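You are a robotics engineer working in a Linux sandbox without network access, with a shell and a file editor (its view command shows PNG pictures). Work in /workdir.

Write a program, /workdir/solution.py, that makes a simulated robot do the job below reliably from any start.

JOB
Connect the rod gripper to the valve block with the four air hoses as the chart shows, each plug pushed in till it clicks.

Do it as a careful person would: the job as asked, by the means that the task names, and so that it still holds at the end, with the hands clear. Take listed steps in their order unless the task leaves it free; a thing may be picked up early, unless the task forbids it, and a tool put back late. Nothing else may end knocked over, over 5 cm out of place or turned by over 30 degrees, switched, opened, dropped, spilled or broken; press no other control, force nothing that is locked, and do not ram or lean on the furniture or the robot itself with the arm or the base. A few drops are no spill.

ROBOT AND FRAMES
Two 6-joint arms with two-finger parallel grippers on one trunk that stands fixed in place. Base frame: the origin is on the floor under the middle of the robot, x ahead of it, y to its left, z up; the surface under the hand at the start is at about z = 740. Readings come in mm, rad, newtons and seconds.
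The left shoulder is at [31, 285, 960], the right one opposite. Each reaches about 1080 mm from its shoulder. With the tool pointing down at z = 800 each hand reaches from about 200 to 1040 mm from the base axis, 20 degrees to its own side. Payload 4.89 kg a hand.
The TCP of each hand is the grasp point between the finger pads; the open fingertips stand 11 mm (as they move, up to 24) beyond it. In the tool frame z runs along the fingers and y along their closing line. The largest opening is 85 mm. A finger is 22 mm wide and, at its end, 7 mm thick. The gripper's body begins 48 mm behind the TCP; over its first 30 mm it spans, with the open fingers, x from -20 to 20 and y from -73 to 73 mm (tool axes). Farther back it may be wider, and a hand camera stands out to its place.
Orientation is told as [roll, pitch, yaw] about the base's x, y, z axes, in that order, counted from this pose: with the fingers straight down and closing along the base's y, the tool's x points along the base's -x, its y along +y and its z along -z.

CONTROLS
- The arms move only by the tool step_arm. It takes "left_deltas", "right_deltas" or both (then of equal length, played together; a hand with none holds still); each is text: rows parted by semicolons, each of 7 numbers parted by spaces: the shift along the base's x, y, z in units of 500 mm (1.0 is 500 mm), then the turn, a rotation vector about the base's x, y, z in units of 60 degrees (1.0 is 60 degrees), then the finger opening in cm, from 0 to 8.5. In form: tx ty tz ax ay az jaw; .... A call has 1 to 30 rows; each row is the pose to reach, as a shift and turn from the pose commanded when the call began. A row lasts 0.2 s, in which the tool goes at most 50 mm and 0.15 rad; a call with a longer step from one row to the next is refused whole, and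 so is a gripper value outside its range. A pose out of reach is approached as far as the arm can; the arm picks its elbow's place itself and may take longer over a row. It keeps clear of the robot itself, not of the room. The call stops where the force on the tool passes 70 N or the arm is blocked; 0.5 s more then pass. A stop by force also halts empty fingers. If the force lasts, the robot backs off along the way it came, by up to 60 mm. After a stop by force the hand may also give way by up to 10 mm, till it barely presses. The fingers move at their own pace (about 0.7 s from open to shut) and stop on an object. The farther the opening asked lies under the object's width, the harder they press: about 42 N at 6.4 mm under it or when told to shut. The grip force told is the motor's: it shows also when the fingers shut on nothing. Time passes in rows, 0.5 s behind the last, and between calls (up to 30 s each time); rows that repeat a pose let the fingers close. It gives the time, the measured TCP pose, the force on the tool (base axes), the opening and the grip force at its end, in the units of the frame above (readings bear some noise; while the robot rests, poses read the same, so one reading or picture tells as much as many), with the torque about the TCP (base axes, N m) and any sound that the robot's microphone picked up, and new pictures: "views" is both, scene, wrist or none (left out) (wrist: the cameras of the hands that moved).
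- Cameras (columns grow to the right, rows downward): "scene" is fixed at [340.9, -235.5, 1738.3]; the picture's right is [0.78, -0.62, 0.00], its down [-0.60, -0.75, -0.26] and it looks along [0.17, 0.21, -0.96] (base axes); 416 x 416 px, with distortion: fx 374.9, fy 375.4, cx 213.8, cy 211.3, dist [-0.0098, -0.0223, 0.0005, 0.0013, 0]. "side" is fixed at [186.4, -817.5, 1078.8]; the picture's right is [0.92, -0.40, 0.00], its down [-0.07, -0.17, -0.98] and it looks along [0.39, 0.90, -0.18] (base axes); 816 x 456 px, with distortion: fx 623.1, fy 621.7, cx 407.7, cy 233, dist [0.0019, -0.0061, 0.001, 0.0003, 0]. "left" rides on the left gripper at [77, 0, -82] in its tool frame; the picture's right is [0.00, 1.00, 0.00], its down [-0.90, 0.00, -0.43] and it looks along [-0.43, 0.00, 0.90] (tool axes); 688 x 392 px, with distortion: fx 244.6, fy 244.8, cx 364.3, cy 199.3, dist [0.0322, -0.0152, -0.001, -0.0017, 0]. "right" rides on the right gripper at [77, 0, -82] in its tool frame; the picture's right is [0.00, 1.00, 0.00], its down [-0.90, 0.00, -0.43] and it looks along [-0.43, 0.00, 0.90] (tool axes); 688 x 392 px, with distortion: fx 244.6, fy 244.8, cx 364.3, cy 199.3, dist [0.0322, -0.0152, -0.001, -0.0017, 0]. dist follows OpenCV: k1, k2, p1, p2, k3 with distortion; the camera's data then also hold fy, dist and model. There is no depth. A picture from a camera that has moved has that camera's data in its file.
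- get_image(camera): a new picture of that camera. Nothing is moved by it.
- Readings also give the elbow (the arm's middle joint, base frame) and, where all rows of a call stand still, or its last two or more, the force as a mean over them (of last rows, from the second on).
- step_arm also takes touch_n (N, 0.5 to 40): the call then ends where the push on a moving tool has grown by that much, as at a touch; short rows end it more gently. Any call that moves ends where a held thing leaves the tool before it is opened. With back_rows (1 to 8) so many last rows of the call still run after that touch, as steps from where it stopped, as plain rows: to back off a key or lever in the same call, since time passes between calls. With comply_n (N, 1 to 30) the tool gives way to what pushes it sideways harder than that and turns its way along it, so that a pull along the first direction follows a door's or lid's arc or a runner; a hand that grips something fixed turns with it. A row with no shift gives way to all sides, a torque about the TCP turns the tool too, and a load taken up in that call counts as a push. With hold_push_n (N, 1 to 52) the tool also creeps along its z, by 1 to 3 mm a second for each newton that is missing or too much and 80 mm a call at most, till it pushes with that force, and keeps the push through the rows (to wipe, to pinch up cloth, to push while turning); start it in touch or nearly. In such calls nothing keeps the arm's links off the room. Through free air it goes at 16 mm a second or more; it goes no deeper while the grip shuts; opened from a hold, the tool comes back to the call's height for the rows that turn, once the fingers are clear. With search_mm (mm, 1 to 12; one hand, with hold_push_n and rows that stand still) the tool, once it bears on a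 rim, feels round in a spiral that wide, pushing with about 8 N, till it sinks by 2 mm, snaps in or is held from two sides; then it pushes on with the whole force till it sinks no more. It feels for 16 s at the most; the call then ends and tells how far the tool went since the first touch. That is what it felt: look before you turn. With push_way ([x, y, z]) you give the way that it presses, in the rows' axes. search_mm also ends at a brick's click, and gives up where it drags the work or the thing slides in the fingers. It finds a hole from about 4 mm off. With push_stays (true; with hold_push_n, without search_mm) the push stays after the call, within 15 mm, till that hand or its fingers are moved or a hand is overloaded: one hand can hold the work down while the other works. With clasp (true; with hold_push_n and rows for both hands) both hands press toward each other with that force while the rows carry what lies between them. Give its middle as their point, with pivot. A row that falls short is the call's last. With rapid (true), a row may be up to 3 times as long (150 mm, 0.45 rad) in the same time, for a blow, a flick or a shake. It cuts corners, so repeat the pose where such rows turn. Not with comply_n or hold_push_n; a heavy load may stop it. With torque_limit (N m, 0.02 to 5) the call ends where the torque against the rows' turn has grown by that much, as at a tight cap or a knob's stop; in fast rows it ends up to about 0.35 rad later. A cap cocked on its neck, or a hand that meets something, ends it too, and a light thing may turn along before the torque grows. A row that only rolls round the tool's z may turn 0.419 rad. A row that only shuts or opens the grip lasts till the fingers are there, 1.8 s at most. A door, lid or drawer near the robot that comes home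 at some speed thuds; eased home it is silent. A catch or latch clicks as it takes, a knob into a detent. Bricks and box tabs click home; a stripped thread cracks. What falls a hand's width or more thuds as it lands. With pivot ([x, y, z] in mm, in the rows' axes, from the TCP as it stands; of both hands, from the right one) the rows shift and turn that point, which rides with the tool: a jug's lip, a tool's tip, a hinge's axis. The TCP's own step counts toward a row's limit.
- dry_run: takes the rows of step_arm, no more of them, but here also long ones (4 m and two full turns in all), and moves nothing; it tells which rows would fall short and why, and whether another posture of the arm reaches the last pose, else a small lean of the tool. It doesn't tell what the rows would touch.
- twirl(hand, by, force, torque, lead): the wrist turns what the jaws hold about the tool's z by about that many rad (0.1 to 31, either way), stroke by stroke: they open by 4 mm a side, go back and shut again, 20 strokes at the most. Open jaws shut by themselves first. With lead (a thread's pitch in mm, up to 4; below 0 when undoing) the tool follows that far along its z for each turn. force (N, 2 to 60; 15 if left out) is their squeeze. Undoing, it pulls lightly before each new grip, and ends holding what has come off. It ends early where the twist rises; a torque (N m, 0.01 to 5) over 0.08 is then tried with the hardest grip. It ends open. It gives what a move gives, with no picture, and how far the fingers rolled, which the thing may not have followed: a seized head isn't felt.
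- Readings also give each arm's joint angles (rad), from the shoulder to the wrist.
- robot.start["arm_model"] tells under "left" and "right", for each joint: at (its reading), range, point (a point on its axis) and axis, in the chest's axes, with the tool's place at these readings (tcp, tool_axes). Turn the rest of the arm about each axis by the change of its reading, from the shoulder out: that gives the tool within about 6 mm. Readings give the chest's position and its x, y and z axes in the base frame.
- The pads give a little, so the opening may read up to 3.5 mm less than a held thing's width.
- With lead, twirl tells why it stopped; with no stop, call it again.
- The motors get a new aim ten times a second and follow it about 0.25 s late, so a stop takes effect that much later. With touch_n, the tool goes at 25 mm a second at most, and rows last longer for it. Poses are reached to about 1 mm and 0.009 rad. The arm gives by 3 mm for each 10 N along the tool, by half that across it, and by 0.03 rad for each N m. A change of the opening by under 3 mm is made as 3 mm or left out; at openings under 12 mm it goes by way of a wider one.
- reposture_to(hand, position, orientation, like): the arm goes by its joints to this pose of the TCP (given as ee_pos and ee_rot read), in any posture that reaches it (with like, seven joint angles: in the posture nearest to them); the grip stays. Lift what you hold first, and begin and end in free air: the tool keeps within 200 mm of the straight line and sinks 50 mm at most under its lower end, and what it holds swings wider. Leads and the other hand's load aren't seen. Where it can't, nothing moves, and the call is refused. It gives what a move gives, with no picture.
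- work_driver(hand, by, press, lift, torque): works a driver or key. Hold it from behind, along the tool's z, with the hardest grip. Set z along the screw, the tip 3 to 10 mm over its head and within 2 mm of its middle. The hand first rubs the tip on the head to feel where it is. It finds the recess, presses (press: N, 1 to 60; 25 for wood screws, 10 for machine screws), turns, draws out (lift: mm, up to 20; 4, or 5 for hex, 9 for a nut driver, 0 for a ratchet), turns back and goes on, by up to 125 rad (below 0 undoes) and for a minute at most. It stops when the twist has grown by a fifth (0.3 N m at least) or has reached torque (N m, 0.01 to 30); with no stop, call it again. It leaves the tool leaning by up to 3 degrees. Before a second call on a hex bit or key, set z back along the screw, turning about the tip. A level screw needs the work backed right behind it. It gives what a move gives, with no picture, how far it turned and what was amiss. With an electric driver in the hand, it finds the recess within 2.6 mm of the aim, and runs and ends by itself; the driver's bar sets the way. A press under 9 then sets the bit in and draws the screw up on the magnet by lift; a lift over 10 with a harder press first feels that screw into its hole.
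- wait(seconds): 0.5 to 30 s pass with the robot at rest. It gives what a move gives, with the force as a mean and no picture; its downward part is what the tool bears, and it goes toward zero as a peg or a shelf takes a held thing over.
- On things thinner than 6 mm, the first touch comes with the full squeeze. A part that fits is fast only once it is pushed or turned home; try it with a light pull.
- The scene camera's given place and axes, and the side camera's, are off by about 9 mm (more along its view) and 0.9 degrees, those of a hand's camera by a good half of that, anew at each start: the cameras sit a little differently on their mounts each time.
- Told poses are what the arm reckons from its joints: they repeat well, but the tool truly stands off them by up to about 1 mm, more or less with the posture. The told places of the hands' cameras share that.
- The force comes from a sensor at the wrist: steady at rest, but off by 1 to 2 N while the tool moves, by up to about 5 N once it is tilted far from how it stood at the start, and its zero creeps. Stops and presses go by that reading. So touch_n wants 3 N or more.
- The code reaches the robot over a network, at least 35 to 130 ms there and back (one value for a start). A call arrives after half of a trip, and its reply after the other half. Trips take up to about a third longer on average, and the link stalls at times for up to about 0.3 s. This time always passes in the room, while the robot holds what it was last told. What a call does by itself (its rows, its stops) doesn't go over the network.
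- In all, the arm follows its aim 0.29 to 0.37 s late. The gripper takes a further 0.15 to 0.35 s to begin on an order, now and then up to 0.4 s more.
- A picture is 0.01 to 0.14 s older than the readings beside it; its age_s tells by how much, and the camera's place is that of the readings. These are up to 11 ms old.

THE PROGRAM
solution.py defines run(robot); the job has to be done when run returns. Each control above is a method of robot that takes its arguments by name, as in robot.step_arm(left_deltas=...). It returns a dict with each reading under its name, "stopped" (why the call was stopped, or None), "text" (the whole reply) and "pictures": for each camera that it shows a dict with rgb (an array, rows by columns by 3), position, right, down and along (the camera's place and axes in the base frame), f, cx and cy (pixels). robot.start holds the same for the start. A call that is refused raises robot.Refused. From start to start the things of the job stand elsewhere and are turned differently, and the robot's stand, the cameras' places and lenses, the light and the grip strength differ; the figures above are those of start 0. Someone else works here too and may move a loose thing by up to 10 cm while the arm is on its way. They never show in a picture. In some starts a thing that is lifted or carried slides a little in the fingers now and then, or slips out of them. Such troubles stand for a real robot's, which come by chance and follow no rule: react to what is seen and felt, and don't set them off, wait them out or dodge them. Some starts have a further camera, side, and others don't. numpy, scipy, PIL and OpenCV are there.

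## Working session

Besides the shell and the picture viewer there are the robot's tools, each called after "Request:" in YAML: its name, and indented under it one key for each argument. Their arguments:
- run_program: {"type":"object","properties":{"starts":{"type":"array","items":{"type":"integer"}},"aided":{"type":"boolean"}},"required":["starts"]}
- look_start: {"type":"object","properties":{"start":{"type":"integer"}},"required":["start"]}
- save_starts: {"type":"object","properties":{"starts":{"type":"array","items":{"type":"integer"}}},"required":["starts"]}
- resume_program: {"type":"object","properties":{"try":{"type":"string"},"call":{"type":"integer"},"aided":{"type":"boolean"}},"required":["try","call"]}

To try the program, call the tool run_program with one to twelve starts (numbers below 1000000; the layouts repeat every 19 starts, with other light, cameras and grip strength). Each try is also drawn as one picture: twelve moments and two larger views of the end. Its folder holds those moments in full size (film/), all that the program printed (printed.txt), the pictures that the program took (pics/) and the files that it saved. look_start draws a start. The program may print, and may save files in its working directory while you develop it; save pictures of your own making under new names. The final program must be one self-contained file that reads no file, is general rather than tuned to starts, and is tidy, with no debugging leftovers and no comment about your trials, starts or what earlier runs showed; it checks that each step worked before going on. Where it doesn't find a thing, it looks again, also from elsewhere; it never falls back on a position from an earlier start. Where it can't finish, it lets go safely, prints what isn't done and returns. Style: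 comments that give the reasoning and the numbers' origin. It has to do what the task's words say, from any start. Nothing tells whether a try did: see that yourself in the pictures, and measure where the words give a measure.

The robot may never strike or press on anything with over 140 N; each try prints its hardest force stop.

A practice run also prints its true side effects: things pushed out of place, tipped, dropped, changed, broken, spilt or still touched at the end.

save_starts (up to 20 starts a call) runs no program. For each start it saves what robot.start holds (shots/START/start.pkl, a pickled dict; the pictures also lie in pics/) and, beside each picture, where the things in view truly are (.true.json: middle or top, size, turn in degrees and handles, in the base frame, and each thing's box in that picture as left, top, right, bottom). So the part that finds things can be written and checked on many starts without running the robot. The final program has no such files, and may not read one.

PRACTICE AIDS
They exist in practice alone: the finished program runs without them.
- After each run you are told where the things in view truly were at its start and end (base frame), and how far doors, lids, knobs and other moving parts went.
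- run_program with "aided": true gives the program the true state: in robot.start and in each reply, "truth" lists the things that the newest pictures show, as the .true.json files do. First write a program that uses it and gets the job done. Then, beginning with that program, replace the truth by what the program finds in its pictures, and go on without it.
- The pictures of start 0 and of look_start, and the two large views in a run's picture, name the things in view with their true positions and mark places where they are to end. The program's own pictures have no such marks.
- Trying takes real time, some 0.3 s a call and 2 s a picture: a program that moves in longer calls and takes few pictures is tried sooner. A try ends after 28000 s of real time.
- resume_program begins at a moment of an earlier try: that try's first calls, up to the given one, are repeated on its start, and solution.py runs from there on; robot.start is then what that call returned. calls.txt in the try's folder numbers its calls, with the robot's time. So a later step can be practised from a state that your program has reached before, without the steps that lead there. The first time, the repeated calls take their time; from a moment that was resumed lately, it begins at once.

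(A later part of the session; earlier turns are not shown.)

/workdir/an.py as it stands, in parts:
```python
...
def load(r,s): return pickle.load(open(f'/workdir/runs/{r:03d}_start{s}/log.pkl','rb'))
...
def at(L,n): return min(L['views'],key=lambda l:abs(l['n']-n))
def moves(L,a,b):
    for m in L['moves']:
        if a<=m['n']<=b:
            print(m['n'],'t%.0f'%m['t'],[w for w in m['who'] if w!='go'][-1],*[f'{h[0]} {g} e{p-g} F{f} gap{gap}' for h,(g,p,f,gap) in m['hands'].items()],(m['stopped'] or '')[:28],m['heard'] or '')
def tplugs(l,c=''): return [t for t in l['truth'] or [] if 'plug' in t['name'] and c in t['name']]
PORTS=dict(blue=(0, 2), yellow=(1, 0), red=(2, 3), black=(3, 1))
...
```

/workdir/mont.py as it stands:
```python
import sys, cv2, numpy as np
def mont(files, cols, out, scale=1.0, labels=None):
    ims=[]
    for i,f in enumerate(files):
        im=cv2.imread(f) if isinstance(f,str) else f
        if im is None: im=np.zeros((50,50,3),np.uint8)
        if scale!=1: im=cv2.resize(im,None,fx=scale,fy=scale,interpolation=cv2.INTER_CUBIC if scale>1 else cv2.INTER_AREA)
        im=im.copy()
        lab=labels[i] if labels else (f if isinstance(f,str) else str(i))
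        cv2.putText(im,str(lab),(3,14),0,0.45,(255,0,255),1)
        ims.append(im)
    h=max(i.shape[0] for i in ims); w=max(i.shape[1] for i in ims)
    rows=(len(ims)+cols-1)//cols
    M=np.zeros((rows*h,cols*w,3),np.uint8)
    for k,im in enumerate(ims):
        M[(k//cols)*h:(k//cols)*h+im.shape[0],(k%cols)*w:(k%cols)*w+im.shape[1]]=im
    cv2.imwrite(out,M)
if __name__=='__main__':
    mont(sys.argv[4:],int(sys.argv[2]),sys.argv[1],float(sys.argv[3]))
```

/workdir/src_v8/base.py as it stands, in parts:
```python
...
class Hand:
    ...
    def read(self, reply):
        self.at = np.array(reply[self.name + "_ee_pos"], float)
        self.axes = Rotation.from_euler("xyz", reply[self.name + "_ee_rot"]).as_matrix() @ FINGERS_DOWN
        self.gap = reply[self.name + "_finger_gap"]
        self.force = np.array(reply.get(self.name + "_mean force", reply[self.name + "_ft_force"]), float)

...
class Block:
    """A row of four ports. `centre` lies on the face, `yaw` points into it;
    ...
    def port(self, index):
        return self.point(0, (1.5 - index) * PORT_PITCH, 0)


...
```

```bash
cd /workdir && sed -n 236,445p src/work.py
```

```text
    def search(self, colour, seen):
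        """The loose plugs of a hose, looked for from further places till they show clearly."""
        for place in ((-10, 0, 300), (-170, 0, 130), (-60, -130, 130), (-60, 130, 130)):
            if self.all_clear(colour, seen):
                break
            seen = distinct(seen + self.overview(*place)[colour])[:self.loose(colour)]
        return seen

    def map_over(self, hand, spot, wide):
        """The map from above a spot on a hose, by this hand if it can get there; or None.
        A `wide` one is from farther back, between open fingers."""
        # Leaning back shows the most of the hose, and leaning forward reaches farthest.
        for looking, tilt, back in ((hand, -12, 35 + 70 * wide), (hand, 8, 70 + 70 * wide),
                                    (self.arms.other(hand), -12, 35 + 70 * wide), (hand, -12, -30)):
            at, axes = camera_over(looking, spot.point(-back), np.clip(spot.yaw, -50, 50), tilt)
            if not looking.holding and looking.reaches(at, axes):
                looking.jaw = 85 if wide else 24
                arrived = self.travel(looking, at, axes, spare=55 if wide else 30)
                return self.ground(looking, spot.point(-back), 230) if arrived else None
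        return None

    def look_down(self, hand, colour, guess, wide=False):
        """The map from above a plug, where heights can't mislead, and the plug examined in it; or None."""
        for _ in range(3):
            ground = self.map_over(hand, guess, wide)
            if ground is None:
                return None
            def off(plug):
                return np.linalg.norm(plug.centre - guess.centre)
            # Nearness to the expected place tells the plug from its twin. There even a poor fit
            # will do, as of a plug under another hose; a bare table fits to 0.
            there = fit_plug(ground, colour, ground.unknown(colour), guess, [(3, 12), (1.2, 4)])
            plug = max(ground.plugs[colour] + [there], key=lambda p: p.score - 0.009 * min(off(p), 42))
            if (off(plug) < 8 and plug.score > 0.3) or (off(plug) < 80 and plug.score > CLEAR_FIT):
                return ground, examine(ground, colour, plug)
            if plug.score < 0.55:
                return None
            guess = plug
        return None

    def check_ports(self):
        """Look down on the ports. A plug that has clicked counts only while it stands home;
        one that sticks in its port without being home is put in anew."""
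        arms = self.arms
        arms.heard = ""
        for hand in arms.hands:
            self.rise(hand, HIGH)
            hand.jaw = 24
        arms.move({hand: camera_over(hand, block.point(-20, 0, 0), block.yaw, -12)
                   for hand, block in self.blocks.items()}, rest=2)
        stuck = []
        for hand, block in self.blocks.items():
            ground = Map(arms.look(hand), self.middle.point(*TABLE_TOP.T), [], block.centre, 110, block.centre[2])
            for colour in COLOURS:
                home = Plug(self.port(colour, hand).point(SEATED - PLUG_HALF, 0, 0), block.yaw)
                plug = fit_plug(ground, colour, ground.unknown(colour), home, [(9, 6), (3, 6), (1, 3)])
                inward, left, _ = block.local(plug.centre) - block.local(home.centre)
                self.note("port", colour, hand.name, (colour, hand) in self.seated, plug.score, inward, left)
                # An empty port fits to 0.15 at most, a plug under another hose still to 0.5.
                if plug.score < 0.3 or inward < -3.5:
                    self.seated.discard((colour, hand))
                if (colour, hand) not in self.seated and plug.score > 0.6 and abs(left) < 3:
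                    stuck.append((colour, hand, SEATED + inward))
        for colour, hand, depth in stuck:
            if self.unplug(hand, colour, depth):
                self.plug_in(hand, colour)

    # ----------------------------------------------------------------- handling
    def shut(self, hand, at, axes, width):
        """Shut the fingers, and open them again unless they hold something that wide (the pads give by 2)."""
        opening, hand.jaw = hand.jaw, 0
        self.go(hand, at, axes, rest=3)
        if not width - 2.5 < hand.gap < width + 1.5:
            hand.jaw = opening
            self.go(hand, hand.aim[0], rest=3)
        return hand.holding

    def pinch(self, hand, at, axes, width):
        """Feel for the table and shut the fingers just over it; whether they hold something that wide."""
        self.go(hand, [*at[:2], min(hand.aim[0][2], at[2] + 13)], axes, rest=1)
        self.go(hand, at - 4 * UP, axes, step=1.5, touch_n=4)
        felt = hand.at[2]
        # A fingertip on another hose stops 6 mm early.
        if felt < at[2] + 2.5 and self.shut(hand, [*at[:2], felt + 0.7], axes, width):
            return True
        self.note("missed", felt - at[2], hand.gap)
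        self.rise(hand, CARRY)
        return False

    def was_missed(self, at):
        return any(np.linalg.norm(at - place) < 5 for place in self.missed[-6:])

    def takeable(self, hand, plug):
        play, left, opening = plug.slots
        at, axes = grip_pose(sleeve_of(plug, left))
        return play > 0.4 and not self.was_missed(at) and self.can_take(hand, at, axes, opening)

    def take(self, hand, spot):
        """Grip the sleeve that lies under the open fingers, and lift it; whether they got it."""
        if not self.pinch(hand, *grip_pose(spot), 2 * PLUG_RADIUS):
            return False
        hand.tip = held_points()[0]
        self.note("held", hand, hand.gap)
        self.rise(hand, CARRY)
        return True

    def grasp(self, hand, colour, plug):
        """Take an examined plug, after a last look from close by; whether the fingers got it."""
        _, left, hand.jaw = plug.slots
        at, axes = grip_pose(sleeve_of(plug, left))
        if not self.travel(hand, at + 38 * UP, axes):
            return False
        ground = self.ground(hand, plug.centre, 70)
        near = fit_plug(ground, colour, ground.unknown(colour), plug, [(9, 12), (3, 4), (0.8, 2)])
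        # A plug that lies raised seems to be farther off in this flatter view. By more than
        # its own width it would end up too high between the fingers.
        def slant(place):
            return (plug.centre - place)[:2] / (place[2] - LYING)
        parallax, offset = slant(ground.eye) - slant(plug.eye), (near.centre - plug.centre)[:2]
        raised = offset @ parallax / (parallax @ parallax)
        self.note("hover", colour, plug, near, raised, np.linalg.norm(offset - raised * parallax))
        if near.score < 0.6 or not -4 < raised < 14 or np.linalg.norm(offset - raised * parallax) > 3:
            return False
        raised = raised if raised > 2.5 else 0.0
        near.centre[:2] -= raised * slant(ground.eye)
        return self.take(hand, sleeve_of(near, left))

    def fetch(self, hand, colour, guess):
        """Try to get the plug expected at `guess` into the hand."""
        for _ in range(3):
            seen = None if hand.holding else self.look_down(hand, colour, guess)
            if seen is None:
                break
            guess = seen[1]
            self.note("plug", colour, hand.name, guess, *guess.slots)
            if not self.takeable(hand, guess):
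                break
            if not self.grasp(hand, colour, guess):
                self.missed.append(grip_pose(sleeve_of(guess, guess.slots[1]))[0])
        return hand.holding

    def best_hold(self, colour, ground, plug):
        """Where to pinch the hose behind a plug: where the fingers have room, and best behind what lies on it.
        The pinch leaves a kink, which would tilt a plug within 70 of it; much farther back the ends hang together.
        Returns (how far behind the plug's grip, the hand that reaches it, its pose and opening) or None."""
        hose, holds = plug.hose, []
        cover = max((length for _, length in plug.covers), default=-99)
        for k in range(2, len(hose) - 2):
            spot = Plug(hose[k, :3], hose[k - 2:k + 3, 3].mean())
            play, left, opening = finger_slots(ground, spot, 3)
            at, axes = grip_pose(Plug(spot.point(0, left), spot.yaw))
            along = np.linspace(-9, 9, 7)[:, None]
            alone = (ground.value(ground.masks[colour], spot.point(along, [0])).min()
                     - ground.value(ground.any, spot.point(along, [-6, 6])).mean())
            cost = (max(k - 13, 2 * (13 - k)) + 12 * max(2 - play, 0) + 60 * max(0.9 - alone, 0)
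                    + 50 * self.was_missed(at) + 12 * (k * STRIDE < cover + 15))
            holds += [(cost + hand.overreach(at, axes) / 100, k * STRIDE + PLUG_HALF - GRIP_BACK, hand, at, axes, opening)
                      for hand in self.arms.hands]
        return next((hold[1:] for hold in sorted(holds, key=cost_of) if self.can_take(*hold[2:])), None)

    def let_go(self, hand, back=0):
        hand.jaw = hand.gap + 11
        self.go(hand, hand.at, rest=3)
        self.go(hand, hand.at + 45 * UP - back * heading(self.middle.yaw), step=15)

    def spots(self):
        """Level places on the table between the robot and the chart, as shifts from the origin."""
        return self.middle.point(*box(np.arange(-270, 11, 7), np.arange(-480, 481, 7), [0]).T) * [1, 1, 0]

    def astray(self, points):
        """How far a low hand would be too near the blocks, or a plug too near the table's edge, at these places."""
        inward, left, _ = np.moveaxis(self.middle.local(points), -1, 0)
        blocks = np.minimum(inward + 75, 310 - abs(left))
        return np.max([blocks, inward - 40, -270 - inward, abs(left) - 530], axis=0).clip(0)

    def plan_lay(self, hand, colour, side, short=0):
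        """Where to lay a hose out (see lay_path): (the cost, the hand's poses, the far plug)."""
        room, spots, plans = self.room(colour), self.spots(), []
        taker = self.arms.right if side > 0 else self.arms.left
        for yaw in self.middle.yaw + side * np.arange(-20, 61, 20):
            poses, far = lay_path(yaw, side, short)
            def least(points):
                return room(points[:, None] + spots).min(0)
            # The fingers need 20 beside the far plug, which may land 30 off; it tilts if its hose lies on another.
            beside = least(far.point([15, -10, -30]))
            cost = 3 * np.maximum(50 - beside, 0) + 8 * np.maximum(28 - beside, 0)
            cost += 1.5 * np.maximum(20 - least(far.point([-55, -80, -105])), 0)
            grip, grip_axes = grip_pose(sleeve_of(far))
            cost += (1 if short else 5) * np.maximum(taker.overreach(grip + spots, grip_axes) + 25, 0)
            cost += 20 * sum(np.maximum(hand.overreach(at + spots, axes) + 5, 0) for at, axes in poses)
            # The held plug ends up there, and the loop between the two may hang a little over the table's edge.
            held = Plug(poses[-1][0] * [1, 1, 0] + far.centre + (short + GRIP_BACK) * heading(yaw), yaw)
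            loop = self.middle.local((held.point(-250) + far.point(-250)) / 2 + spots)
            cost += 10 * (self.astray(far.centre + spots) + self.astray(held.centre + spots))
            cost += np.maximum(-380 - loop[:, 0], 0) + np.maximum(abs(loop[:, 1]) - 620, 0)
            if short:
                cost += 3 * np.maximum(35 - least(held.point([15, -10, -30, -short])), 0)
            # A place that was tried before is no remedy.
            cost += sum(3 * np.maximum(50 - np.linalg.norm(spots - spot, axis=1), 0) for spot in self.laid[colour][-3:])
            cost += 0.08 * abs(self.middle.local(spots)[:, 1]) + 0.3 * abs(yaw - self.middle.yaw - side * 20)
            spot = spots[cost.argmin()]
            plans.append((cost.min(), [(at + spot, axes) for at, axes in poses], Plug(far.centre + spot, far.yaw)))
        return min(plans, key=cost_of)

    def hoist(self, hand, short):
        """Lift a hose by one end till it hangs free; whether it does. Thus it slips out from under the others."""
        if not self.draw_back(hand):
            return False
        (x, y, _), axes = hand.aim
        top = TABLE + 570 - short
```

```bash
cd /workdir && cat src/base.py src/dev.py
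```

```text
import functools
import itertools

import cv2
import numpy as np
from scipy import ndimage, optimize
from scipy.spatial import distance
from scipy.spatial.transform import Rotation

# ---------------------------------------------------------------- sizes (mm)
TABLE = 740.0           # from the job sheet; every pick feels for the real height
PORT_HEIGHT = 45.0      # port axes over the table, measured in the hand cameras
PORT_PITCH = 38.0       # between neighbouring ports of a block
REACH = 795.0           # upper arm and forearm are 817 together; a straight elbow has no force
UP = np.array([0.0, 0.0, 1.0])
FINGERS_DOWN = np.diag([-1.0, 1.0, -1.0])


class Trouble(Exception):
    """A step failed in a way that ends the work."""


def heading(yaw):
    """Level unit vector; angles are in degrees throughout."""
    return np.array([np.cos(np.radians(yaw)), np.sin(np.radians(yaw)), 0.0])


def tool_axes(yaw, tilt, roll=0.0):
    """Fingers down, tilted `tilt` toward `yaw`, and rolled about that heading."""
    turn = Rotation.from_euler("yxz", [-tilt, roll, yaw], degrees=True)
    return turn.as_matrix() @ FINGERS_DOWN


# -------------------------------------------------------------------- pictures
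class View:
    """A hand camera's picture, with the pose that the tool had. The camera's
    pose follows from the tool's, so that what is seen is true to the fingers."""

    def __init__(self, picture, tool, camera):
        # The grey room (the brighter half) and the dark fingers (the darkest tenth)
        # show the camera's colour cast; they are mapped to 1 and 0.2 in every channel.
        raw = picture["rgb"].astype(np.float32)
        light = raw.sum(2)
        grey = np.median(raw[light >= np.median(light)], axis=0)
        dark = np.median(raw[light <= np.percentile(light, 10)], axis=0)
        self.rgb = np.maximum(0.2 + 0.8 * (raw - dark) / np.maximum(grey - dark, 1), 0.02)
        self.focal = np.array([picture["f"], picture.get("fy", picture["f"])])
        self.centre = np.array([picture["cx"], picture["cy"]])
        self.dist = np.array(picture.get("dist", np.zeros(5)), float)
        self.tool = tool
        self.mount(camera)

    def mount(self, camera):
        """`camera` is its (place, axes) in the tool's frame."""
        self.at, self.axes = self.from_tool(camera[0]), self.tool[1] @ camera[1]

    def from_tool(self, points):
        return self.tool[0] + np.asarray(points) @ self.tool[1].T

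    def project(self, points):
        q = (np.asarray(points) - self.at) @ self.axes
        depth = np.maximum(q[..., 2], 1e-3)
        x, y = np.clip(q[..., 0] / depth, -9, 9), np.clip(q[..., 1] / depth, -9, 9)
        k1, k2, p1, p2, k3 = self.dist
        # The lens polynomial only holds within the picture (r^2 < 3.2).
        r2 = np.minimum(x * x + y * y, 3.2)
        gain = 1 + r2 * (k1 + r2 * (k2 + r2 * k3))
        bent = np.stack([x * gain + 2 * p1 * x * y + p2 * (r2 + 2 * x * x),
                         y * gain + 2 * p2 * x * y + p1 * (r2 + 2 * y * y)], -1)
        return bent * self.focal + self.centre

    def rays(self, pixels):
        matrix = np.array([[self.focal[0], 0, self.centre[0]],
                           [0, self.focal[1], self.centre[1]], [0, 0, 1]])
        flat = cv2.undistortPoints(np.reshape(pixels, (-1, 1, 2)).astype(float), matrix, self.dist)[:, 0]
        return np.column_stack([flat, np.ones(len(flat))]) @ self.axes.T

    def sample(self, image, points, outside=np.nan):
        """Values of `image` (laid out like the picture) at points in space."""
        return pick(image, self.project(points), outside)


def pick(image, pixels, outside=np.nan):
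    """Bilinear samples of a float32 image at (column, row) places."""
    flat = pixels.reshape(-1, 2).astype(np.float32)
    wide = np.pad(flat, ((0, -len(flat) % 1024), (0, 0))).reshape(-1, 1024, 2)
    got = cv2.remap(image, wide, None, cv2.INTER_LINEAR, borderValue=(outside,) * 4)
    return got.reshape((-1,) + image.shape[2:])[:len(flat)].reshape(pixels.shape[:-1] + image.shape[2:])


# ------------------------------------------------------------------------ arms
class Hand:
    def __init__(self, name, side, start):
        self.name, self.side = name, side
        self.read(start)
        self.aim = (self.at, self.axes)
        self.jaw = min(85.0, self.gap)
        self.tip = None         # of the held plug, in the tool's frame
        self.shoulder = start["chest position"] + np.dot(start["arm_model"][name]["point"][0], start["chest axes"])
        told = start["pictures"][name]
        self.camera = (self.axes.T @ (told["position"] - self.at),
                       self.axes.T @ np.column_stack([told[k] for k in ("right", "down", "along")]))

    def read(self, reply):
        self.at = np.array(reply[self.name + "_ee_pos"], float)
        self.axes = Rotation.from_euler("xyz", reply[self.name + "_ee_rot"]).as_matrix() @ FINGERS_DOWN
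        self.gap = reply[self.name + "_finger_gap"]
        self.force = np.array(reply.get(self.name + "_mean force", reply[self.name + "_ft_force"]), float)

    @property
    def holding(self):
        return self.jaw == 0 and self.gap > 3

    def from_tool(self, points):
        return self.at + np.asarray(points) @ self.axes.T

    def overreach(self, at, axes):
        """How far such poses lie outside the arm's room; under 0 within it."""
        # By the arm's model the wrist lies 242 behind the TCP, 133 beside the arm's plane and 100 beyond the forearm.
        tool = np.asarray(at) - self.shoulder
        wrist = tool - 242 * axes[:, 2]
        tool_out, wrist_out = (np.linalg.norm(place[..., :2], axis=-1) for place in (tool, wrist))
        stretch = np.hypot(np.sqrt(np.maximum(wrist_out ** 2 - 133 ** 2, 0)) - 100, wrist[..., 2])
        # The other limits are from dry runs: the arm's own shoulder, the trunk, and the other arm.
        return np.max([stretch - REACH, np.where(tool[..., 2] < -100, 310, 250) - tool_out, 235 - wrist_out,
                       145 + 55 * abs(axes[1, 0]) - tool[..., 0],
                       tool @ heading(-self.side * (66 + 90)), wrist @ heading(-self.side * (72 + 90))], axis=0)

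    def reaches(self, at, axes):
        # The wrist rolls 175 degrees either way from the arm's plane, which lies up to 15 outside the bearing.
        x, y, _ = at - self.shoulder
        roll = np.degrees(np.arctan2(-axes[1, 0], -axes[0, 0]) - np.arctan2(y, x))
        return self.overreach(at, axes) < 0 and abs(roll - 12 * self.side) < 160

    def rows(self, at, axes, count, rest):
        shift = (at - self.aim[0]) / 500
        turn = Rotation.from_matrix(axes @ self.aim[1].T).as_rotvec(degrees=True) / 60
        parts = [k / count for k in range(1, count + 1)] + [1.0] * rest
        return ";".join(" ".join("%.5f" % v for v in (*shift * p, *turn * p, self.jaw / 10)) for p in parts)


class Arms:
    """Straight moves to absolute poses. Rows count from the commanded pose,
    which is tracked here so that small following errors don't add up."""

    def __init__(self, robot):
        self.robot = robot
        self.left, self.right = Hand("left", 1, robot.start), Hand("right", -1, robot.start)
        self.hands = (self.left, self.right)
        self.heard = ""

    def move(self, goals, step=45.0, rest=0, **options):
        """Take each hand in `goals` to its (place, axes); returns why it stopped, or None."""
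        goals = {h: (np.array(at, float), h.aim[1] if axes is None else axes) for h, (at, axes) in goals.items()}
        count = 1
        for hand, (at, axes) in goals.items():
            turn = Rotation.from_matrix(axes @ hand.aim[1].T).magnitude()
            count = max(count, int(np.linalg.norm(at - hand.aim[0]) / step) + 1, int(turn / 0.14) + 1)
        count = min(count, 30 - rest)
        reply = self.robot.step_arm(**{h.name + "_deltas": h.rows(*goal, count, rest)
                                       for h, goal in goals.items()}, **options)
        self.heard += reply.get("heard") or ""
        for hand in self.hands:
            hand.read(reply)
        stopped = reply["stopped"]
        for hand, (at, axes) in goals.items():
            # After a stop, or at the end of its reach, the arm counts on from where it is.
            # Under load it gives by 0.3 mm for each newton, which is no falling short.
            short = (np.linalg.norm(hand.at - at) > 8 + 0.4 * np.linalg.norm(hand.force)
                     or Rotation.from_matrix(axes @ hand.axes.T).magnitude() > 0.1)
            hand.aim = (hand.at, hand.axes) if reply["stopped"] or short else (at, axes)
            stopped = stopped or ("fell short" if short else None)
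        if "left the tool" in (stopped or ""):
            # The way is still free; who needs the thing finds the hand empty.
            return self.move(goals, step=step, rest=rest, **options)
        return stopped

    def other(self, hand):
        return self.right if hand is self.left else self.left

    def look(self, hand):
        reply = self.robot.get_image(camera=hand.name)
        self.heard += reply.get("heard") or ""
        return View(reply["pictures"][hand.name], (hand.at, hand.axes), hand.camera)


# ---------------------------------------------------------------------- blocks
class Block:
    """A row of four ports. `centre` lies on the face, `yaw` points into it;
    ports count from the robot's left."""

    def __init__(self, centre, yaw):
        self.centre, self.yaw = np.array(centre, float), float(yaw)

    def point(self, inward, left, up):
        inward, left, up = (np.asarray(v, float)[..., None] for v in (inward, left, up))
        return self.centre + inward * heading(self.yaw) + left * heading(self.yaw + 90) + up * UP

    def local(self, points):
        return (points - self.centre) @ np.column_stack([heading(self.yaw), heading(self.yaw + 90), UP])

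    def port(self, index):
        return self.point(0, (1.5 - index) * PORT_PITCH, 0)


def port_likeness(view, image, places):
    """How much each place looks like a port that faces the robot: a dark hole
    (radius 4) in a grey field, within a closed brass ring (radius 9)."""
    turn = np.radians(np.arange(0, 360, 45))
    circle = np.column_stack([0 * turn, np.cos(turn), np.sin(turn)])
    hole, ring, field = (view.sample(image, places[..., None, :] + r * circle) for r in (1.5, 9.0, 13.5))
    light = field[..., 0].mean(-1) + 0.02
    brass = ((ring[..., 0] - ring[..., 2]) - (field[..., 0] - field[..., 2])) / light[..., None]
    dark = np.minimum(ring[..., 0], field[..., 0]).min(-1) / light - hole[..., 0].mean(-1) / light
    return np.nan_to_num(np.sqrt(np.maximum(np.sort(brass, -1)[..., 1], 0) * np.maximum(dark, 0)))


def find_blocks(view):
    """Rows of four ports in a view, as (score, block), the best two."""
    cell = 1.5
    xs, ys = np.arange(450, 950, cell), np.arange(-500, 600, cell)
    image = cv2.GaussianBlur(view.rgb, (0, 0), 0.5)
    grid = np.stack(np.broadcast_arrays(xs[:, None], ys, TABLE + PORT_HEIGHT), -1)
    # Only places with some brass nearby are worth the full test.
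    warm = cv2.dilate(image[..., 0] - image[..., 2], np.ones((21, 21)))
    worth = view.sample(warm, grid, 0) > 0.08
    like = np.zeros(worth.shape, np.float32)
    like[worth] = port_likeness(view, image, grid[worth])
    like = cv2.dilate(like, np.ones((3, 3)))
    yaws = np.arange(-30, 30.1, 1.5)
    scores = []
    for yaw in yaws:
        four = np.array([ndimage.shift(like, np.round((k - 1.5) * PORT_PITCH / cell * heading(yaw + 90)[:2]), order=0)
                         for k in range(4)])
        scores.append(cv2.blur(four.min(0) + four.mean(0), (3, 3)) / 2)
    scores = np.array(scores)
    found = []
    for _ in range(2):
        k, i, j = np.unravel_index(scores.argmax(), scores.shape)
        found.append((float(scores[k, i, j]), Block(grid[i, j], yaws[k])))
        scores[:, np.linalg.norm(grid - grid[i, j], axis=-1) < 4 * PORT_PITCH] = 0
    return found


def port_pixel(view, block, index, reach):
    """Where the picture shows a port's hole, within `reach` mm of where it is expected; or None."""
    cell = 0.25
    def square(half):
        return np.meshgrid(*[np.arange(-half, half + cell / 2, cell)] * 2)
    left, up = square(12 + reach)
    middle = (1.5 - index) * PORT_PITCH
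    patch = view.sample(view.rgb, block.point(0, middle + left, up))
    if np.isnan(patch).any():
        return None
    # In red light brass is as bright as the face, which leaves only the flat hole;
    # the raised ring would shift with the angle of view.
    radius = np.hypot(*square(12))
    hole = cv2.GaussianBlur((radius > 4).astype(np.float32), (0, 0), 0.5 / cell)
    ring = cv2.GaussianBlur((abs(radius - 9) < 1.55).astype(np.float32), (0, 0), 0.5 / cell)
    inner = slice(int(5 / cell), -int(5 / cell))
    holes = cv2.matchTemplate(patch[inner, inner, 0].copy(), hole[inner, inner].copy(), cv2.TM_CCOEFF_NORMED)
    rings = cv2.matchTemplate(patch[..., 0] - patch[..., 2], ring, cv2.TM_CCOEFF_NORMED)
    i, j = np.unravel_index(np.where(rings > 0.45, holes, 0).argmax(), holes.shape)
    if holes[i, j] < 0.8 or rings[i, j] <= 0.45 or not (0 < i < len(holes) - 1 and 0 < j < len(holes) - 1):
        return None
    up, left = (np.array([i + peak(holes[i - 1:i + 2, j]), j + peak(holes[i, j - 1:j + 2])]) * cell - reach)
    return view.project(block.point(0, middle + left, up))


def peak(three):
    """Offset of the top of the parabola through three neighbouring values."""
    a, b, c = three
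    return float(np.clip(0.5 * (a - c) / min(a - 2 * b + c, -1e-9), -1, 1))


# ---- development logging (not part of the final program)
import pickle, sys, traceback
DEV_TIME = 1200
LOG = dict(views=[], moves=[], notes=[])
_look, _move, _run = Arms.look, Arms.move, run
def _who():
    return [f.name for f in traceback.extract_stack() if f.name in Job.__dict__][-3:]
class _Spy:
    def __init__(s, r): s.r = r; s.n = 0; s.last = None; s.capped = False
    def __getattr__(s, k):
        a = getattr(s.r, k)
        if k in ("step_arm", "get_image", "dry_run", "wait"):
            def f(**kw):
                s.n += 1
                if s.last and s.last.get('time', 0) > DEV_TIME and not s.capped:
                    s.capped = True; raise Trouble('dev cap')
                s.last = a(**kw); return s.last
            return f
        return a
def look(self, hand):
    v = _look(self, hand); r = self.robot.last; p = r["pictures"][hand.name]
    pic = {k: x for k, x in p.items() if k != "rgb"}; pic["png"] = cv2.imencode(".png", p["rgb"])[1]
    o = self.other(hand)
    LOG["views"].append(dict(n=self.robot.n, who=_who(), cam=hand.name, pic=pic, tool=(hand.at, hand.axes), camera=hand.camera, gap=hand.gap,
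                             truth=r.get("truth"), holding=hand.holding, other=(o.at, o.axes, o.gap, o.holding),
                             seated=[(c, h.name) for c, h in JOB.seated], blocks=[(b.centre, b.yaw) for b in JOB.blocks.values()]))
    return v
def move(self, goals, **kw):
    s = _move(self, goals, **kw); r = self.robot.last
    LOG["moves"].append(dict(n=self.robot.n, who=_who(), stopped=s, heard=r.get("heard"), kw=kw, t=r["time"],
        hands={h.name: (np.array(g[0], float), h.at, h.force, h.gap) for h, g in goals.items()}))
    if (s and "touch_n" not in kw) or (r.get("heard") and r.get("heard") != "snap"):
        LOG["notes"].append(f"{self.robot.n} !! {_who()} stopped {s} heard {r.get('heard')}")
    return s
def note(self, tag, *a):
    def f(x):
        if isinstance(x, Plug): return "(%.1f %.1f %.0f s%.2f)" % (*x.centre[:2], x.yaw, x.score)
        if isinstance(x, Hand):
            self.arms.look(x); LOG["views"][-1]["tip"] = x.tip; LOG["views"][-1]["tag"] = tag
            T = [t for t in self.arms.robot.last.get("truth") or [] if "plug" in t["name"]]
            if not T: return x.name
            tip = x.from_tool(x.tip); fw = -x.axes[:, 0] * [1, 1, 0]; fw /= np.linalg.norm(fw)
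            t = min(T, key=lambda t: np.linalg.norm(tip - 21 * fw - t["centre"])); p = np.radians(t["tilt"] - 90)
            d = t["centre"] + 21 * (np.cos(p) * fw + np.sin(p) * UP) - tip
            return "%s tiperr[%.1f %.1f] pitch %d" % (x.name, d @ fw, d[2], t["tilt"] - 90)
        if isinstance(x, (float, np.floating)): return "%.2f" % x
        if isinstance(x, np.ndarray): return str(np.round(x, 1).tolist())
        return str(x)
    if tag == "laid":
        T = [t for t in self.arms.robot.get_image(camera="scene").get("truth") or [] if "plug" in t["name"] and a[0] in t["name"]]
        side = self._side; fr = Block(a[1].centre, a[1].yaw + side * 42)
        a = list(a) + [np.array(fr.local(np.array(t["centre"])) * [1, side, 1]).round() for t in T]
    if tag == "lay": self._side = a[2]
    LOG["notes"].append(" ".join([str(self.arms.robot.n), "t%.0f" % LOG["moves"][-1]["t"], tag] + [f(x) for x in a]))
_init = Job.__init__
def init(self, robot):
    global JOB
    JOB = self; _init(self, robot)
Arms.look, Arms.move, Job.note, Job.__init__ = look, move, note, init
def run(robot):
    try:
        _run(_Spy(robot))
    finally:
        pickle.dump(LOG, open("log.pkl", "wb")); open("notes.txt", "w").write("\n".join(LOG["notes"]) + "\n")
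```

```bash
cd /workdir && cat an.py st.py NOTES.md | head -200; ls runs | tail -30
```

```text
import pickle,sys,os,glob
exec(''.join(open(f'/workdir/src/{n}.py').read() for n in('base','calib','hoses','chart','shapes','held','work')))
from mont import mont
np.set_printoptions(precision=1,suppress=True,linewidth=200)
def load(r,s): return pickle.load(open(f'/workdir/runs/{r:03d}_start{s}/log.pkl','rb'))
def view(l): return View(dict(l['pic'],rgb=cv2.imdecode(l['pic']['png'],1)),l['tool'],l['camera'])
def raw(l): return cv2.imdecode(l['pic']['png'],1)[...,::-1]
def at(L,n): return min(L['views'],key=lambda l:abs(l['n']-n))
def moves(L,a,b):
    for m in L['moves']:
        if a<=m['n']<=b:
            print(m['n'],'t%.0f'%m['t'],[w for w in m['who'] if w!='go'][-1],*[f'{h[0]} {g} e{p-g} F{f} gap{gap}' for h,(g,p,f,gap) in m['hands'].items()],(m['stopped'] or '')[:28],m['heard'] or '')
def tplugs(l,c=''): return [t for t in l['truth'] or [] if 'plug' in t['name'] and c in t['name']]
PORTS=dict(blue=(0, 2), yellow=(1, 0), red=(2, 3), black=(3, 1))
def solids(l):
    S=gripper_solids(*l['tool'],l['gap'])[:4]+gripper_solids(*l['other'][:3])
    B=[Block(*b) for b in l['blocks']]
    for b in B:S+=block_solids(b)
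    for c,h in l['seated']:
        b=B[h=='right'];S.append(b.port(PORTS[c][h=='right'])-b.centre+b.point(*box([-33,0],[-8,8],[-8,8]).T))
    return S
def gmap(l,half=230,centre=None):
    v=view(l);M=Block((l['blocks'][0][0]+l['blocks'][1][0])/2,0);return Map(v,M.point(*TABLE_TOP.T),solids(l)+[M.point(*CHART_BOX.T)],v.at if centre is None else centre,half)
def show(m,taken=None):
    im=np.clip(m.rgb*170,0,255); im[m.hidden>0]*=[0.6,1,0.6]
    if taken is not None: im[(taken>0)&(m.hidden==0)]=im[(taken>0)&(m.hidden==0)]*0.6+[100,0,100]
    return np.ascontiguousarray(im.astype(np.uint8)[::-1,::-1,::-1])

def rawv(r,s,ns,cols=2,scale=1):
    L=load(r,s); ls=[at(L,n) for n in ns]
    mont([np.ascontiguousarray(raw(l)[::-1,::-1]) for l in ls],cols,'v/a.png',scale,[f"{s} {l['n']} {l['cam']} {l['who'][-2:]}" for l in ls])
def rawm(items,cols=2,scale=1):
    ims=[];labs=[]
    for r,s,n in items:
        l=at(load(r,s),n); ims.append(np.ascontiguousarray(raw(l)[::-1,::-1])); labs.append(f"{s} {l['n']} {l['cam']} {l['who'][-2:-1]}")
    mont(ims,cols,'v/a.png',scale,labs)
import sys,re,glob,collections
r=sys.argv[1]
for d in sorted(glob.glob(f'runs/{int(r):03d}_start*'),key=lambda d:int(d.split('start')[1])):
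    N=open(d+'/notes.txt').read().splitlines()
    seq=''
    for l in N:
        w=l.split()
        if len(w)<3: continue
        if w[1]=='!!': seq+='!' if 'left the tool' not in l else 'S'; continue
        k=w[2]
        if k=='hose': seq+=' '+w[3][:3].upper()+':'
        elif k=='pushed': seq+='+' if 'snap' in l else 'j'
        else: seq+=dict(plug='.',hover='h',held='G',missed='x',pull='P',before='i',entered='',port='',hooked='H',gauge='g',regrip='R',unplug='U',lay='L',laid='').get(k,'?')
    print(d.split('start')[1],seq)
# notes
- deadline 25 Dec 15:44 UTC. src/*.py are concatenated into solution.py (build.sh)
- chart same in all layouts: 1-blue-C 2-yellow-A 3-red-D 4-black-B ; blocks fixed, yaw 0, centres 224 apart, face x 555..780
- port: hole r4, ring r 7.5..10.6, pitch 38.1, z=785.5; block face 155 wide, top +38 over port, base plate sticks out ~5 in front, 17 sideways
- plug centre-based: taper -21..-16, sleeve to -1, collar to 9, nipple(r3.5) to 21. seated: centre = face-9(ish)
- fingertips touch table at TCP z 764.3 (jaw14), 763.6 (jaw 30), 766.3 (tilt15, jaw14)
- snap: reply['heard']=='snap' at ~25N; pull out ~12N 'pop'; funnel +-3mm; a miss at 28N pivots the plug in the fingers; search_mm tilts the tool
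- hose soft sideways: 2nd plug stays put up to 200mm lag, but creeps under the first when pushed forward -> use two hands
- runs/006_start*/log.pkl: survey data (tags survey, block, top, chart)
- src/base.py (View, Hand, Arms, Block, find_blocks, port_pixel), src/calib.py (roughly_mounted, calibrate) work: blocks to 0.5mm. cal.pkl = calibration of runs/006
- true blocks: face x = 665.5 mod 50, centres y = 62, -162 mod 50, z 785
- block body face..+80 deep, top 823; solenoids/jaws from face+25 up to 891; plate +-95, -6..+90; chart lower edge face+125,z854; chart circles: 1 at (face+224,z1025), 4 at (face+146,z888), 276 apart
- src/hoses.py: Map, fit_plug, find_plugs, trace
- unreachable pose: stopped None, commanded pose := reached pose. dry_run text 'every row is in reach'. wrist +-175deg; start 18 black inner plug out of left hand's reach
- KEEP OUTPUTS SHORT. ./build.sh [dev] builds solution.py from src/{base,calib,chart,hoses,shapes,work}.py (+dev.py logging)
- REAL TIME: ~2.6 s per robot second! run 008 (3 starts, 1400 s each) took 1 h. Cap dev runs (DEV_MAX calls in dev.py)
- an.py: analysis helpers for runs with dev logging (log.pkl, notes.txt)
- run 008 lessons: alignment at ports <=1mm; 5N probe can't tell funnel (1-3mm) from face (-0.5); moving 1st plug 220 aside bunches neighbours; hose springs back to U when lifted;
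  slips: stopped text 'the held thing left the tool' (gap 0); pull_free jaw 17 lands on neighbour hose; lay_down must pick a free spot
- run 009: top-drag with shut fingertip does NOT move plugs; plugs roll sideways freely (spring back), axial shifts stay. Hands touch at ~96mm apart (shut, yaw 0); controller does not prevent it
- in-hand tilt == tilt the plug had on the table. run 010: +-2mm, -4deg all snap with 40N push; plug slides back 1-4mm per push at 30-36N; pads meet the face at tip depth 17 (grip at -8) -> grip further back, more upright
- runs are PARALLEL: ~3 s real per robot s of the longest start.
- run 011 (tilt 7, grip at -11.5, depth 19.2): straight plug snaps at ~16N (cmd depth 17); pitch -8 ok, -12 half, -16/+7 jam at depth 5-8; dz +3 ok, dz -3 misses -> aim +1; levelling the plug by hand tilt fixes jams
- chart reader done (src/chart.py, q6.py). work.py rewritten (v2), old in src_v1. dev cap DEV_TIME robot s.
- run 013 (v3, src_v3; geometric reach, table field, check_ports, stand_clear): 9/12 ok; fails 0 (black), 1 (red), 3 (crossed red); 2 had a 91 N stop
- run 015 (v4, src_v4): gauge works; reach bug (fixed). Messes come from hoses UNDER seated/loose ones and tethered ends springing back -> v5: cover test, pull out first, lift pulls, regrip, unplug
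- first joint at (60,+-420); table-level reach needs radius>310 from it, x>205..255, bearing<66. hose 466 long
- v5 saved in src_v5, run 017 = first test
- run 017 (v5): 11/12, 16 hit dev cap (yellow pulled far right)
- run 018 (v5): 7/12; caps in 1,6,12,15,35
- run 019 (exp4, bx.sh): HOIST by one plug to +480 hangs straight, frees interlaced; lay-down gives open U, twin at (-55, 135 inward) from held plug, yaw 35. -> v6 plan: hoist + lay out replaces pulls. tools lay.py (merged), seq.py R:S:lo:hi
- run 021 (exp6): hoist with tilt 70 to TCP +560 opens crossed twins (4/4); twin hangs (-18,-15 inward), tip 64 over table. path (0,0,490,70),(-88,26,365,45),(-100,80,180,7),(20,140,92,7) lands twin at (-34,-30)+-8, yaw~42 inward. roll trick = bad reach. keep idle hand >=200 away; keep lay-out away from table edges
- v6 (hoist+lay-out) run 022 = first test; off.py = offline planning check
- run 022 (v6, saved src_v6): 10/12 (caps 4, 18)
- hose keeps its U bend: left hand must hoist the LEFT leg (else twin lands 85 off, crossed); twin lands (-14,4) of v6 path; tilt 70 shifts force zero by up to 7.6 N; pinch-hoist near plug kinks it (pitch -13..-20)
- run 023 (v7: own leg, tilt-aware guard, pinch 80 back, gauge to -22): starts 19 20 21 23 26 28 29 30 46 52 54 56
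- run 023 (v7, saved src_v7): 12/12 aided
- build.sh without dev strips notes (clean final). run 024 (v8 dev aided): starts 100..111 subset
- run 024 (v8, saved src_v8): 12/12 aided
022_start17
022_start18
022_start3
022_start4
022_start5
022_start6
023_start19
023_start20
023_start21
023_start23
023_start26
023_start28
023_start29
023_start30
023_start46
023_start52
023_start54
023_start56
024_start100
024_start101
024_start104
024_start107
024_start108
024_start109
024_start110
024_start111
024_start112
024_start95
024_start98
024_start99
```

```bash
cd /workdir && cat > q12.py <<'E'
from an import *
import re
rows=[]
for d in sorted(glob.glob('runs/02[2-4]_start*')):
    r=int(d[5:8]); s=int(d.split('start')[1]); L=load(r,s)
    for n in L['notes']:
        w=n.split()
        if len(w)>3 and w[2]=='port' and w[5]=='True':
            l=at(L,int(w[0])); c,h=w[3],w[4]
            B=Block(*l['blocks'][h=='right']); p=B.port(PORTS[c][h=='right'])
            T=tplugs(l,c)
            t=min(T,key=lambda t:np.linalg.norm(np.array(t['centre'])-p)) if T else None
            rows.append((float(w[7]),float(w[6]),float(w[8]),r,s,w[0],c,h,t and np.array(t['centre']),t and t['tilt'],B.centre[0]))
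rows.sort(key=lambda r:r[0])
print(len(rows))
for r in rows[:22]+rows[-5:]: print(*r)
a=np.array([r[0] for r in rows]); print(np.percentile(a,[5,25,50,75,95]))
E
python3 q12.py; python3 - <<'E'
import pickle
L=pickle.load(open('/workdir/runs/024_start111/log.pkl','rb'))
print(L['views'][-1]['truth'][:3])
E
```

```text
296
-1.65 0.62 -0.45 23 52 381 red left [556.  42. 785.] 92 565.4121743026592
-1.62 0.97 -0.18 24 111 328 red right [ 555. -169.  786.] 90 564.9097094439243
-1.0 0.92 0.31 22 1 390 black left [656.   5. 785.] 92 665.8306325063453
-0.92 0.88 0.31 22 18 327 black left [707. -46. 785.] 93 714.7020758994234
-0.83 0.94 -0.67 22 18 327 blue left [706.  68. 786.] 92 714.7020758994234
-0.75 0.96 -0.12 22 4 481 blue left [606. 168. 786.] 92 614.7981136470917
-0.74 0.92 0.22 23 23 380 red left [607.  93. 785.] 92 615.4630495136889
-0.71 0.96 0.5 23 52 382 red right [ 556. -219.  786.] 89 564.7351808162148
-0.65 0.96 0.47 23 52 462 red right [ 556. -218.  786.] 89 564.7351808162148
-0.64 0.93 -0.27 23 23 380 yellow left [606. 130. 786.] 89 615.4630495136889
-0.61 0.89 0.34 22 18 380 black left [706. -45. 785.] 92 714.7020758994234
-0.53 0.96 -0.69 22 18 380 blue left [706.  68. 786.] 91 714.7020758994234
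-0.5 0.93 -0.44 23 23 380 blue left [607. 168. 786.] 91 615.4630495136889
-0.48 0.92 -0.02 22 3 295 red left [607. 193. 786.] 92 614.9080606833154
-0.43 0.9 -0.29 23 52 382 black right [ 557. -143.  786.] 92 564.7351808162148
-0.4 0.93 -0.21 22 12 246 red right [ 707. -169.  786.] 90 715.6442662276182
-0.4 0.98 -0.66 23 21 263 blue left [556. 118. 785.] 92 564.95585471281
-0.39 0.97 0.41 23 52 461 blue left [557. 118. 786.] 91 565.4121743026592
-0.39 0.95 -0.04 24 98 270 red left [607. 193. 786.] 90 615.7313787077204
-0.38 0.91 -0.23 22 12 246 black right [707. -93. 786.] 90 715.6442662276182
-0.35 0.96 0.28 23 52 381 blue left [557. 118. 786.] 91 565.4121743026592
-0.34 0.94 0.12 22 3 296 red right [606. -68. 786.] 91 615.296057131161
1.33 0.98 0.62 23 28 405 blue right [ 657. -181.  786.] 90 664.6234077994372
1.35 0.92 -0.17 24 99 293 black right [607. -93. 786.] 90 614.3792414986035
1.37 0.95 0.75 23 28 405 black right [ 657. -143.  786.] 90 664.6234077994372
1.42 0.98 0.24 24 107 243 blue right [ 707. -131.  786.] 90 713.5451458381374
3.65 0.78 0.94 23 52 461 red left [556.  42. 786.] 89 565.4121743026592
[-0.4  0.1  0.3  0.7  1.1]
[{'name': 'blue air hose', 'centre': [446.0, 20.0, 762.0], 'corners': [[445.0, -82.0, 764.0], [537.0, -131.0, 786.0], [537.0, 169.0, 786.0], [439.0, 118.0, 761.0]], 'top_z': 786.0}, {'name': 'blue hose plug', 'centre': [557.0, 169.0, 786.0], 'size': [14.0, 14.0, 42.0], 'yaw': -89.0, 'tilt': 90, 'foot_top_z': [779.0, 793.0]}, {'name': 'blue hose plug', 'centre': [557.0, -131.0, 786.0], 'size': [14.0, 14.0, 42.0], 'yaw': -91.0, 'tilt': 91, 'foot_top_z': [777.0, 794.0]}]
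```

```bash
cd /workdir && ls runs/024_start111 runs/024_start111/film | head -40; cat runs/024_start111/printed.txt; sed -n 225,250p runs/024_start111/calls.txt | cut -c1-260; python3 - <<'E'
exec(open('an.py').read())
L=load(24,111)
for l in L['views']:
    if l['n']>150:
        T=[t for t in tplugs(l,'red') if t['centre'][1]<-150 and t['centre'][2]>775]
        if T: print(l['n'],l['who'][-2:],T[0]['centre'],T[0]['yaw'],T[0]['tilt'],T[0]['foot_top_z'])
moves(L,232,244)
E
```

```text
runs/024_start111:
calls.txt
film
film.png
log.pkl
notes.txt
pics
printed.txt
solution.py

runs/024_start111/film:
00_0s.png
01_24s.png
02_60s.png
03_85s.png
04_109s.png
05_138s.png
06_207s.png
07_260s.png
08_322s.png
09_401s.png
10_525s.png
11_593s.png
All four hoses are connected.
225 377.9 s step_arm
226 380.6 s step_arm
227 380.6 s get_image
228 382.6 s step_arm
229 384.3 s step_arm
230 384.3 s get_image
231 385.5 s step_arm
232 388.3 s step_arm
233 389.8 s step_arm
234 389.9 s get_image
235 391.8 s step_arm
236 394.9 s step_arm
237 396.6 s step_arm
238 399.9 s step_arm
239 401.4 s step_arm
240 405.6 s step_arm
241 407.2 s step_arm
242 412.5 s step_arm
243 414.4 s step_arm
244 415.6 s step_arm
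245 416.9 s step_arm
246 419.4 s step_arm
247 419.4 s get_image
248 422.6 s get_image
249 429.2 s step_arm
250 431.9 s step_arm
152 ['map_over', 'ground'] [422.0, -387.0, 814.0] -110.0 90 [807.0, 821.0]
155 ['grasp', 'ground'] [422.0, -387.0, 814.0] -110.0 90 [807.0, 821.0]
159 ['take', 'note'] [422.0, -387.0, 814.0] -110.0 90 [807.0, 821.0]
164 ['push_home', 'gauge'] [540.0, -170.0, 785.0] -90.0 90 [778.0, 792.0]
165 ['gauge', 'note'] [540.0, -170.0, 785.0] -90.0 90 [778.0, 792.0]
167 ['insert', 'note'] [541.0, -170.0, 787.0] -90.0 89 [779.0, 794.0]
176 ['push_home', 'gauge'] [557.0, -169.0, 786.0] -91.0 89 [779.0, 793.0]
177 ['gauge', 'note'] [557.0, -169.0, 786.0] -91.0 89 [779.0, 793.0]
179 ['insert', 'note'] [557.0, -169.0, 786.0] -91.0 89 [779.0, 793.0]
189 ['overview', 'ground'] [557.0, -169.0, 786.0] -91.0 89 [779.0, 793.0]
190 ['overview', 'ground'] [557.0, -169.0, 786.0] -91.0 89 [779.0, 793.0]
193 ['map_over', 'ground'] [557.0, -169.0, 786.0] -91.0 89 [779.0, 793.0]
196 ['map_over', 'ground'] [557.0, -169.0, 786.0] -91.0 89 [779.0, 793.0]
199 ['map_over', 'ground'] [557.0, -169.0, 786.0] -91.0 89 [779.0, 793.0]
201 ['map_over', 'ground'] [557.0, -169.0, 786.0] -91.0 89 [779.0, 793.0]
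223 ['overview', 'ground'] [557.0, -169.0, 786.0] -91.0 91 [779.0, 793.0]
224 ['overview', 'ground'] [557.0, -169.0, 786.0] -91.0 91 [779.0, 793.0]
227 ['map_over', 'ground'] [557.0, -169.0, 786.0] -91.0 91 [779.0, 793.0]
230 ['grasp', 'ground'] [557.0, -169.0, 786.0] -91.0 91 [779.0, 793.0]
234 ['take', 'note'] [557.0, -169.0, 786.0] -91.0 91 [779.0, 793.0]
247 ['overview', 'ground'] [555.0, -169.0, 786.0] -91.0 89 [778.0, 794.0]
248 ['overview', 'ground'] [555.0, -169.0, 786.0] -91.0 89 [778.0, 794.0]
251 ['map_over', 'ground'] [555.0, -169.0, 786.0] -91.0 89 [778.0, 794.0]
254 ['grasp', 'ground'] [555.0, -169.0, 785.0] -90.0 93 [776.0, 794.0]
258 ['take', 'note'] [555.0, -169.0, 784.0] -91.0 96 [775.0, 794.0]
271 ['map_over', 'ground'] [555.0, -169.0, 786.0] -91.0 90 [779.0, 793.0]
282 ['map_over', 'ground'] [555.0, -169.0, 786.0] -91.0 90 [779.0, 793.0]
285 ['grasp', 'ground'] [555.0, -169.0, 786.0] -91.0 90 [779.0, 793.0]
289 ['take', 'note'] [555.0, -169.0, 786.0] -91.0 90 [779.0, 793.0]
294 ['push_home', 'gauge'] [555.0, -169.0, 786.0] -91.0 90 [779.0, 793.0]
295 ['gauge', 'note'] [555.0, -169.0, 786.0] -91.0 90 [779.0, 793.0]
297 ['insert', 'note'] [555.0, -169.0, 786.0] -91.0 90 [779.0, 793.0]
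301 ['push_home', 'gauge'] [555.0, -169.0, 786.0] -91.0 90 [779.0, 793.0]
302 ['gauge', 'note'] [555.0, -169.0, 786.0] -91.0 90 [779.0, 793.0]
304 ['insert', 'note'] [555.0, -169.0, 786.0] -91.0 90 [779.0, 793.0]
316 ['push_home', 'gauge'] [555.0, -169.0, 786.0] -91.0 90 [779.0, 793.0]
317 ['gauge', 'note'] [555.0, -169.0, 786.0] -91.0 90 [779.0, 793.0]
319 ['insert', 'note'] [555.0, -169.0, 786.0] -91.0 90 [779.0, 793.0]
327 ['work', 'check_ports'] [555.0, -169.0, 786.0] -91.0 90 [779.0, 793.0]
328 ['work', 'check_ports'] [555.0, -169.0, 786.0] -91.0 90 [779.0, 793.0]
232 t388 pinch l [ 485.9 -156.3  761.2] e[-0.4  0.2  3.9] F[-0.4 -0.2 -0.1] gap23.7 stopped in row 11 (left hand 
233 t390 shut l [ 485.9 -156.3  765.8] e[-0.2  0.1  0.4] F[-0.3 -0.5 -0.6] gap13.7  
235 t392 rise l [ 485.9 -156.3  832. ] e[-0.1  0.3  0.3] F[-1.8 -0.5 -4.3] gap13.7  
236 t395 carry l [485.9 -32.5 832. ] e[  0.4 -70.2   0.7] F[-0.4 -1.5 -2.3] gap13.7 stopped in row 7 (left hand) 
237 t397 carry l [ 486.  -142.7  832.2] e[-1.1  0.1  1.5] F[-2.3  1.6  1. ] gap13.7  
238 t400 carry l [ 486.  -142.7 1112. ] e[   0.2   -0.3 -243.7] F[ 1.3 -0.8 -7.7] gap13.7 stopped in row 5 (left hand) 
239 t401 carry l [ 486.  -142.7  832.2] e[-0.6  0.4  2. ] F[-1.4  0.5  0.5] gap13.7  
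240 t406 carry l [ 393.3 -165.3  832. ] e[29.4  7.2  1.4] F[ 1.8  0.3 -1.9] gap13.7 stopped in row 8 (left hand) 
241 t407 carry l [ 461.6 -148.6  832.6] e[-0.6  0.3  0.2] F[-2.1  0.8  0.1] gap13.7  
242 t412 set_down l [ 461.6 -148.6  766.2] e[-0.2 -0.2 -0.3] F[0.  0.  0.2] gap13.7  
243 t414 let_go l [ 461.4 -148.8  765.9] e[-0.1 -0.1 -0.4] F[ 0.  -0.9  1.2] gap24.4  
244 t416 let_go l [ 461.3 -148.9  810.5] e[ 0.3  0.6 -1.4] F[ 1.5 -0.9 -2.2] gap24.4  
```

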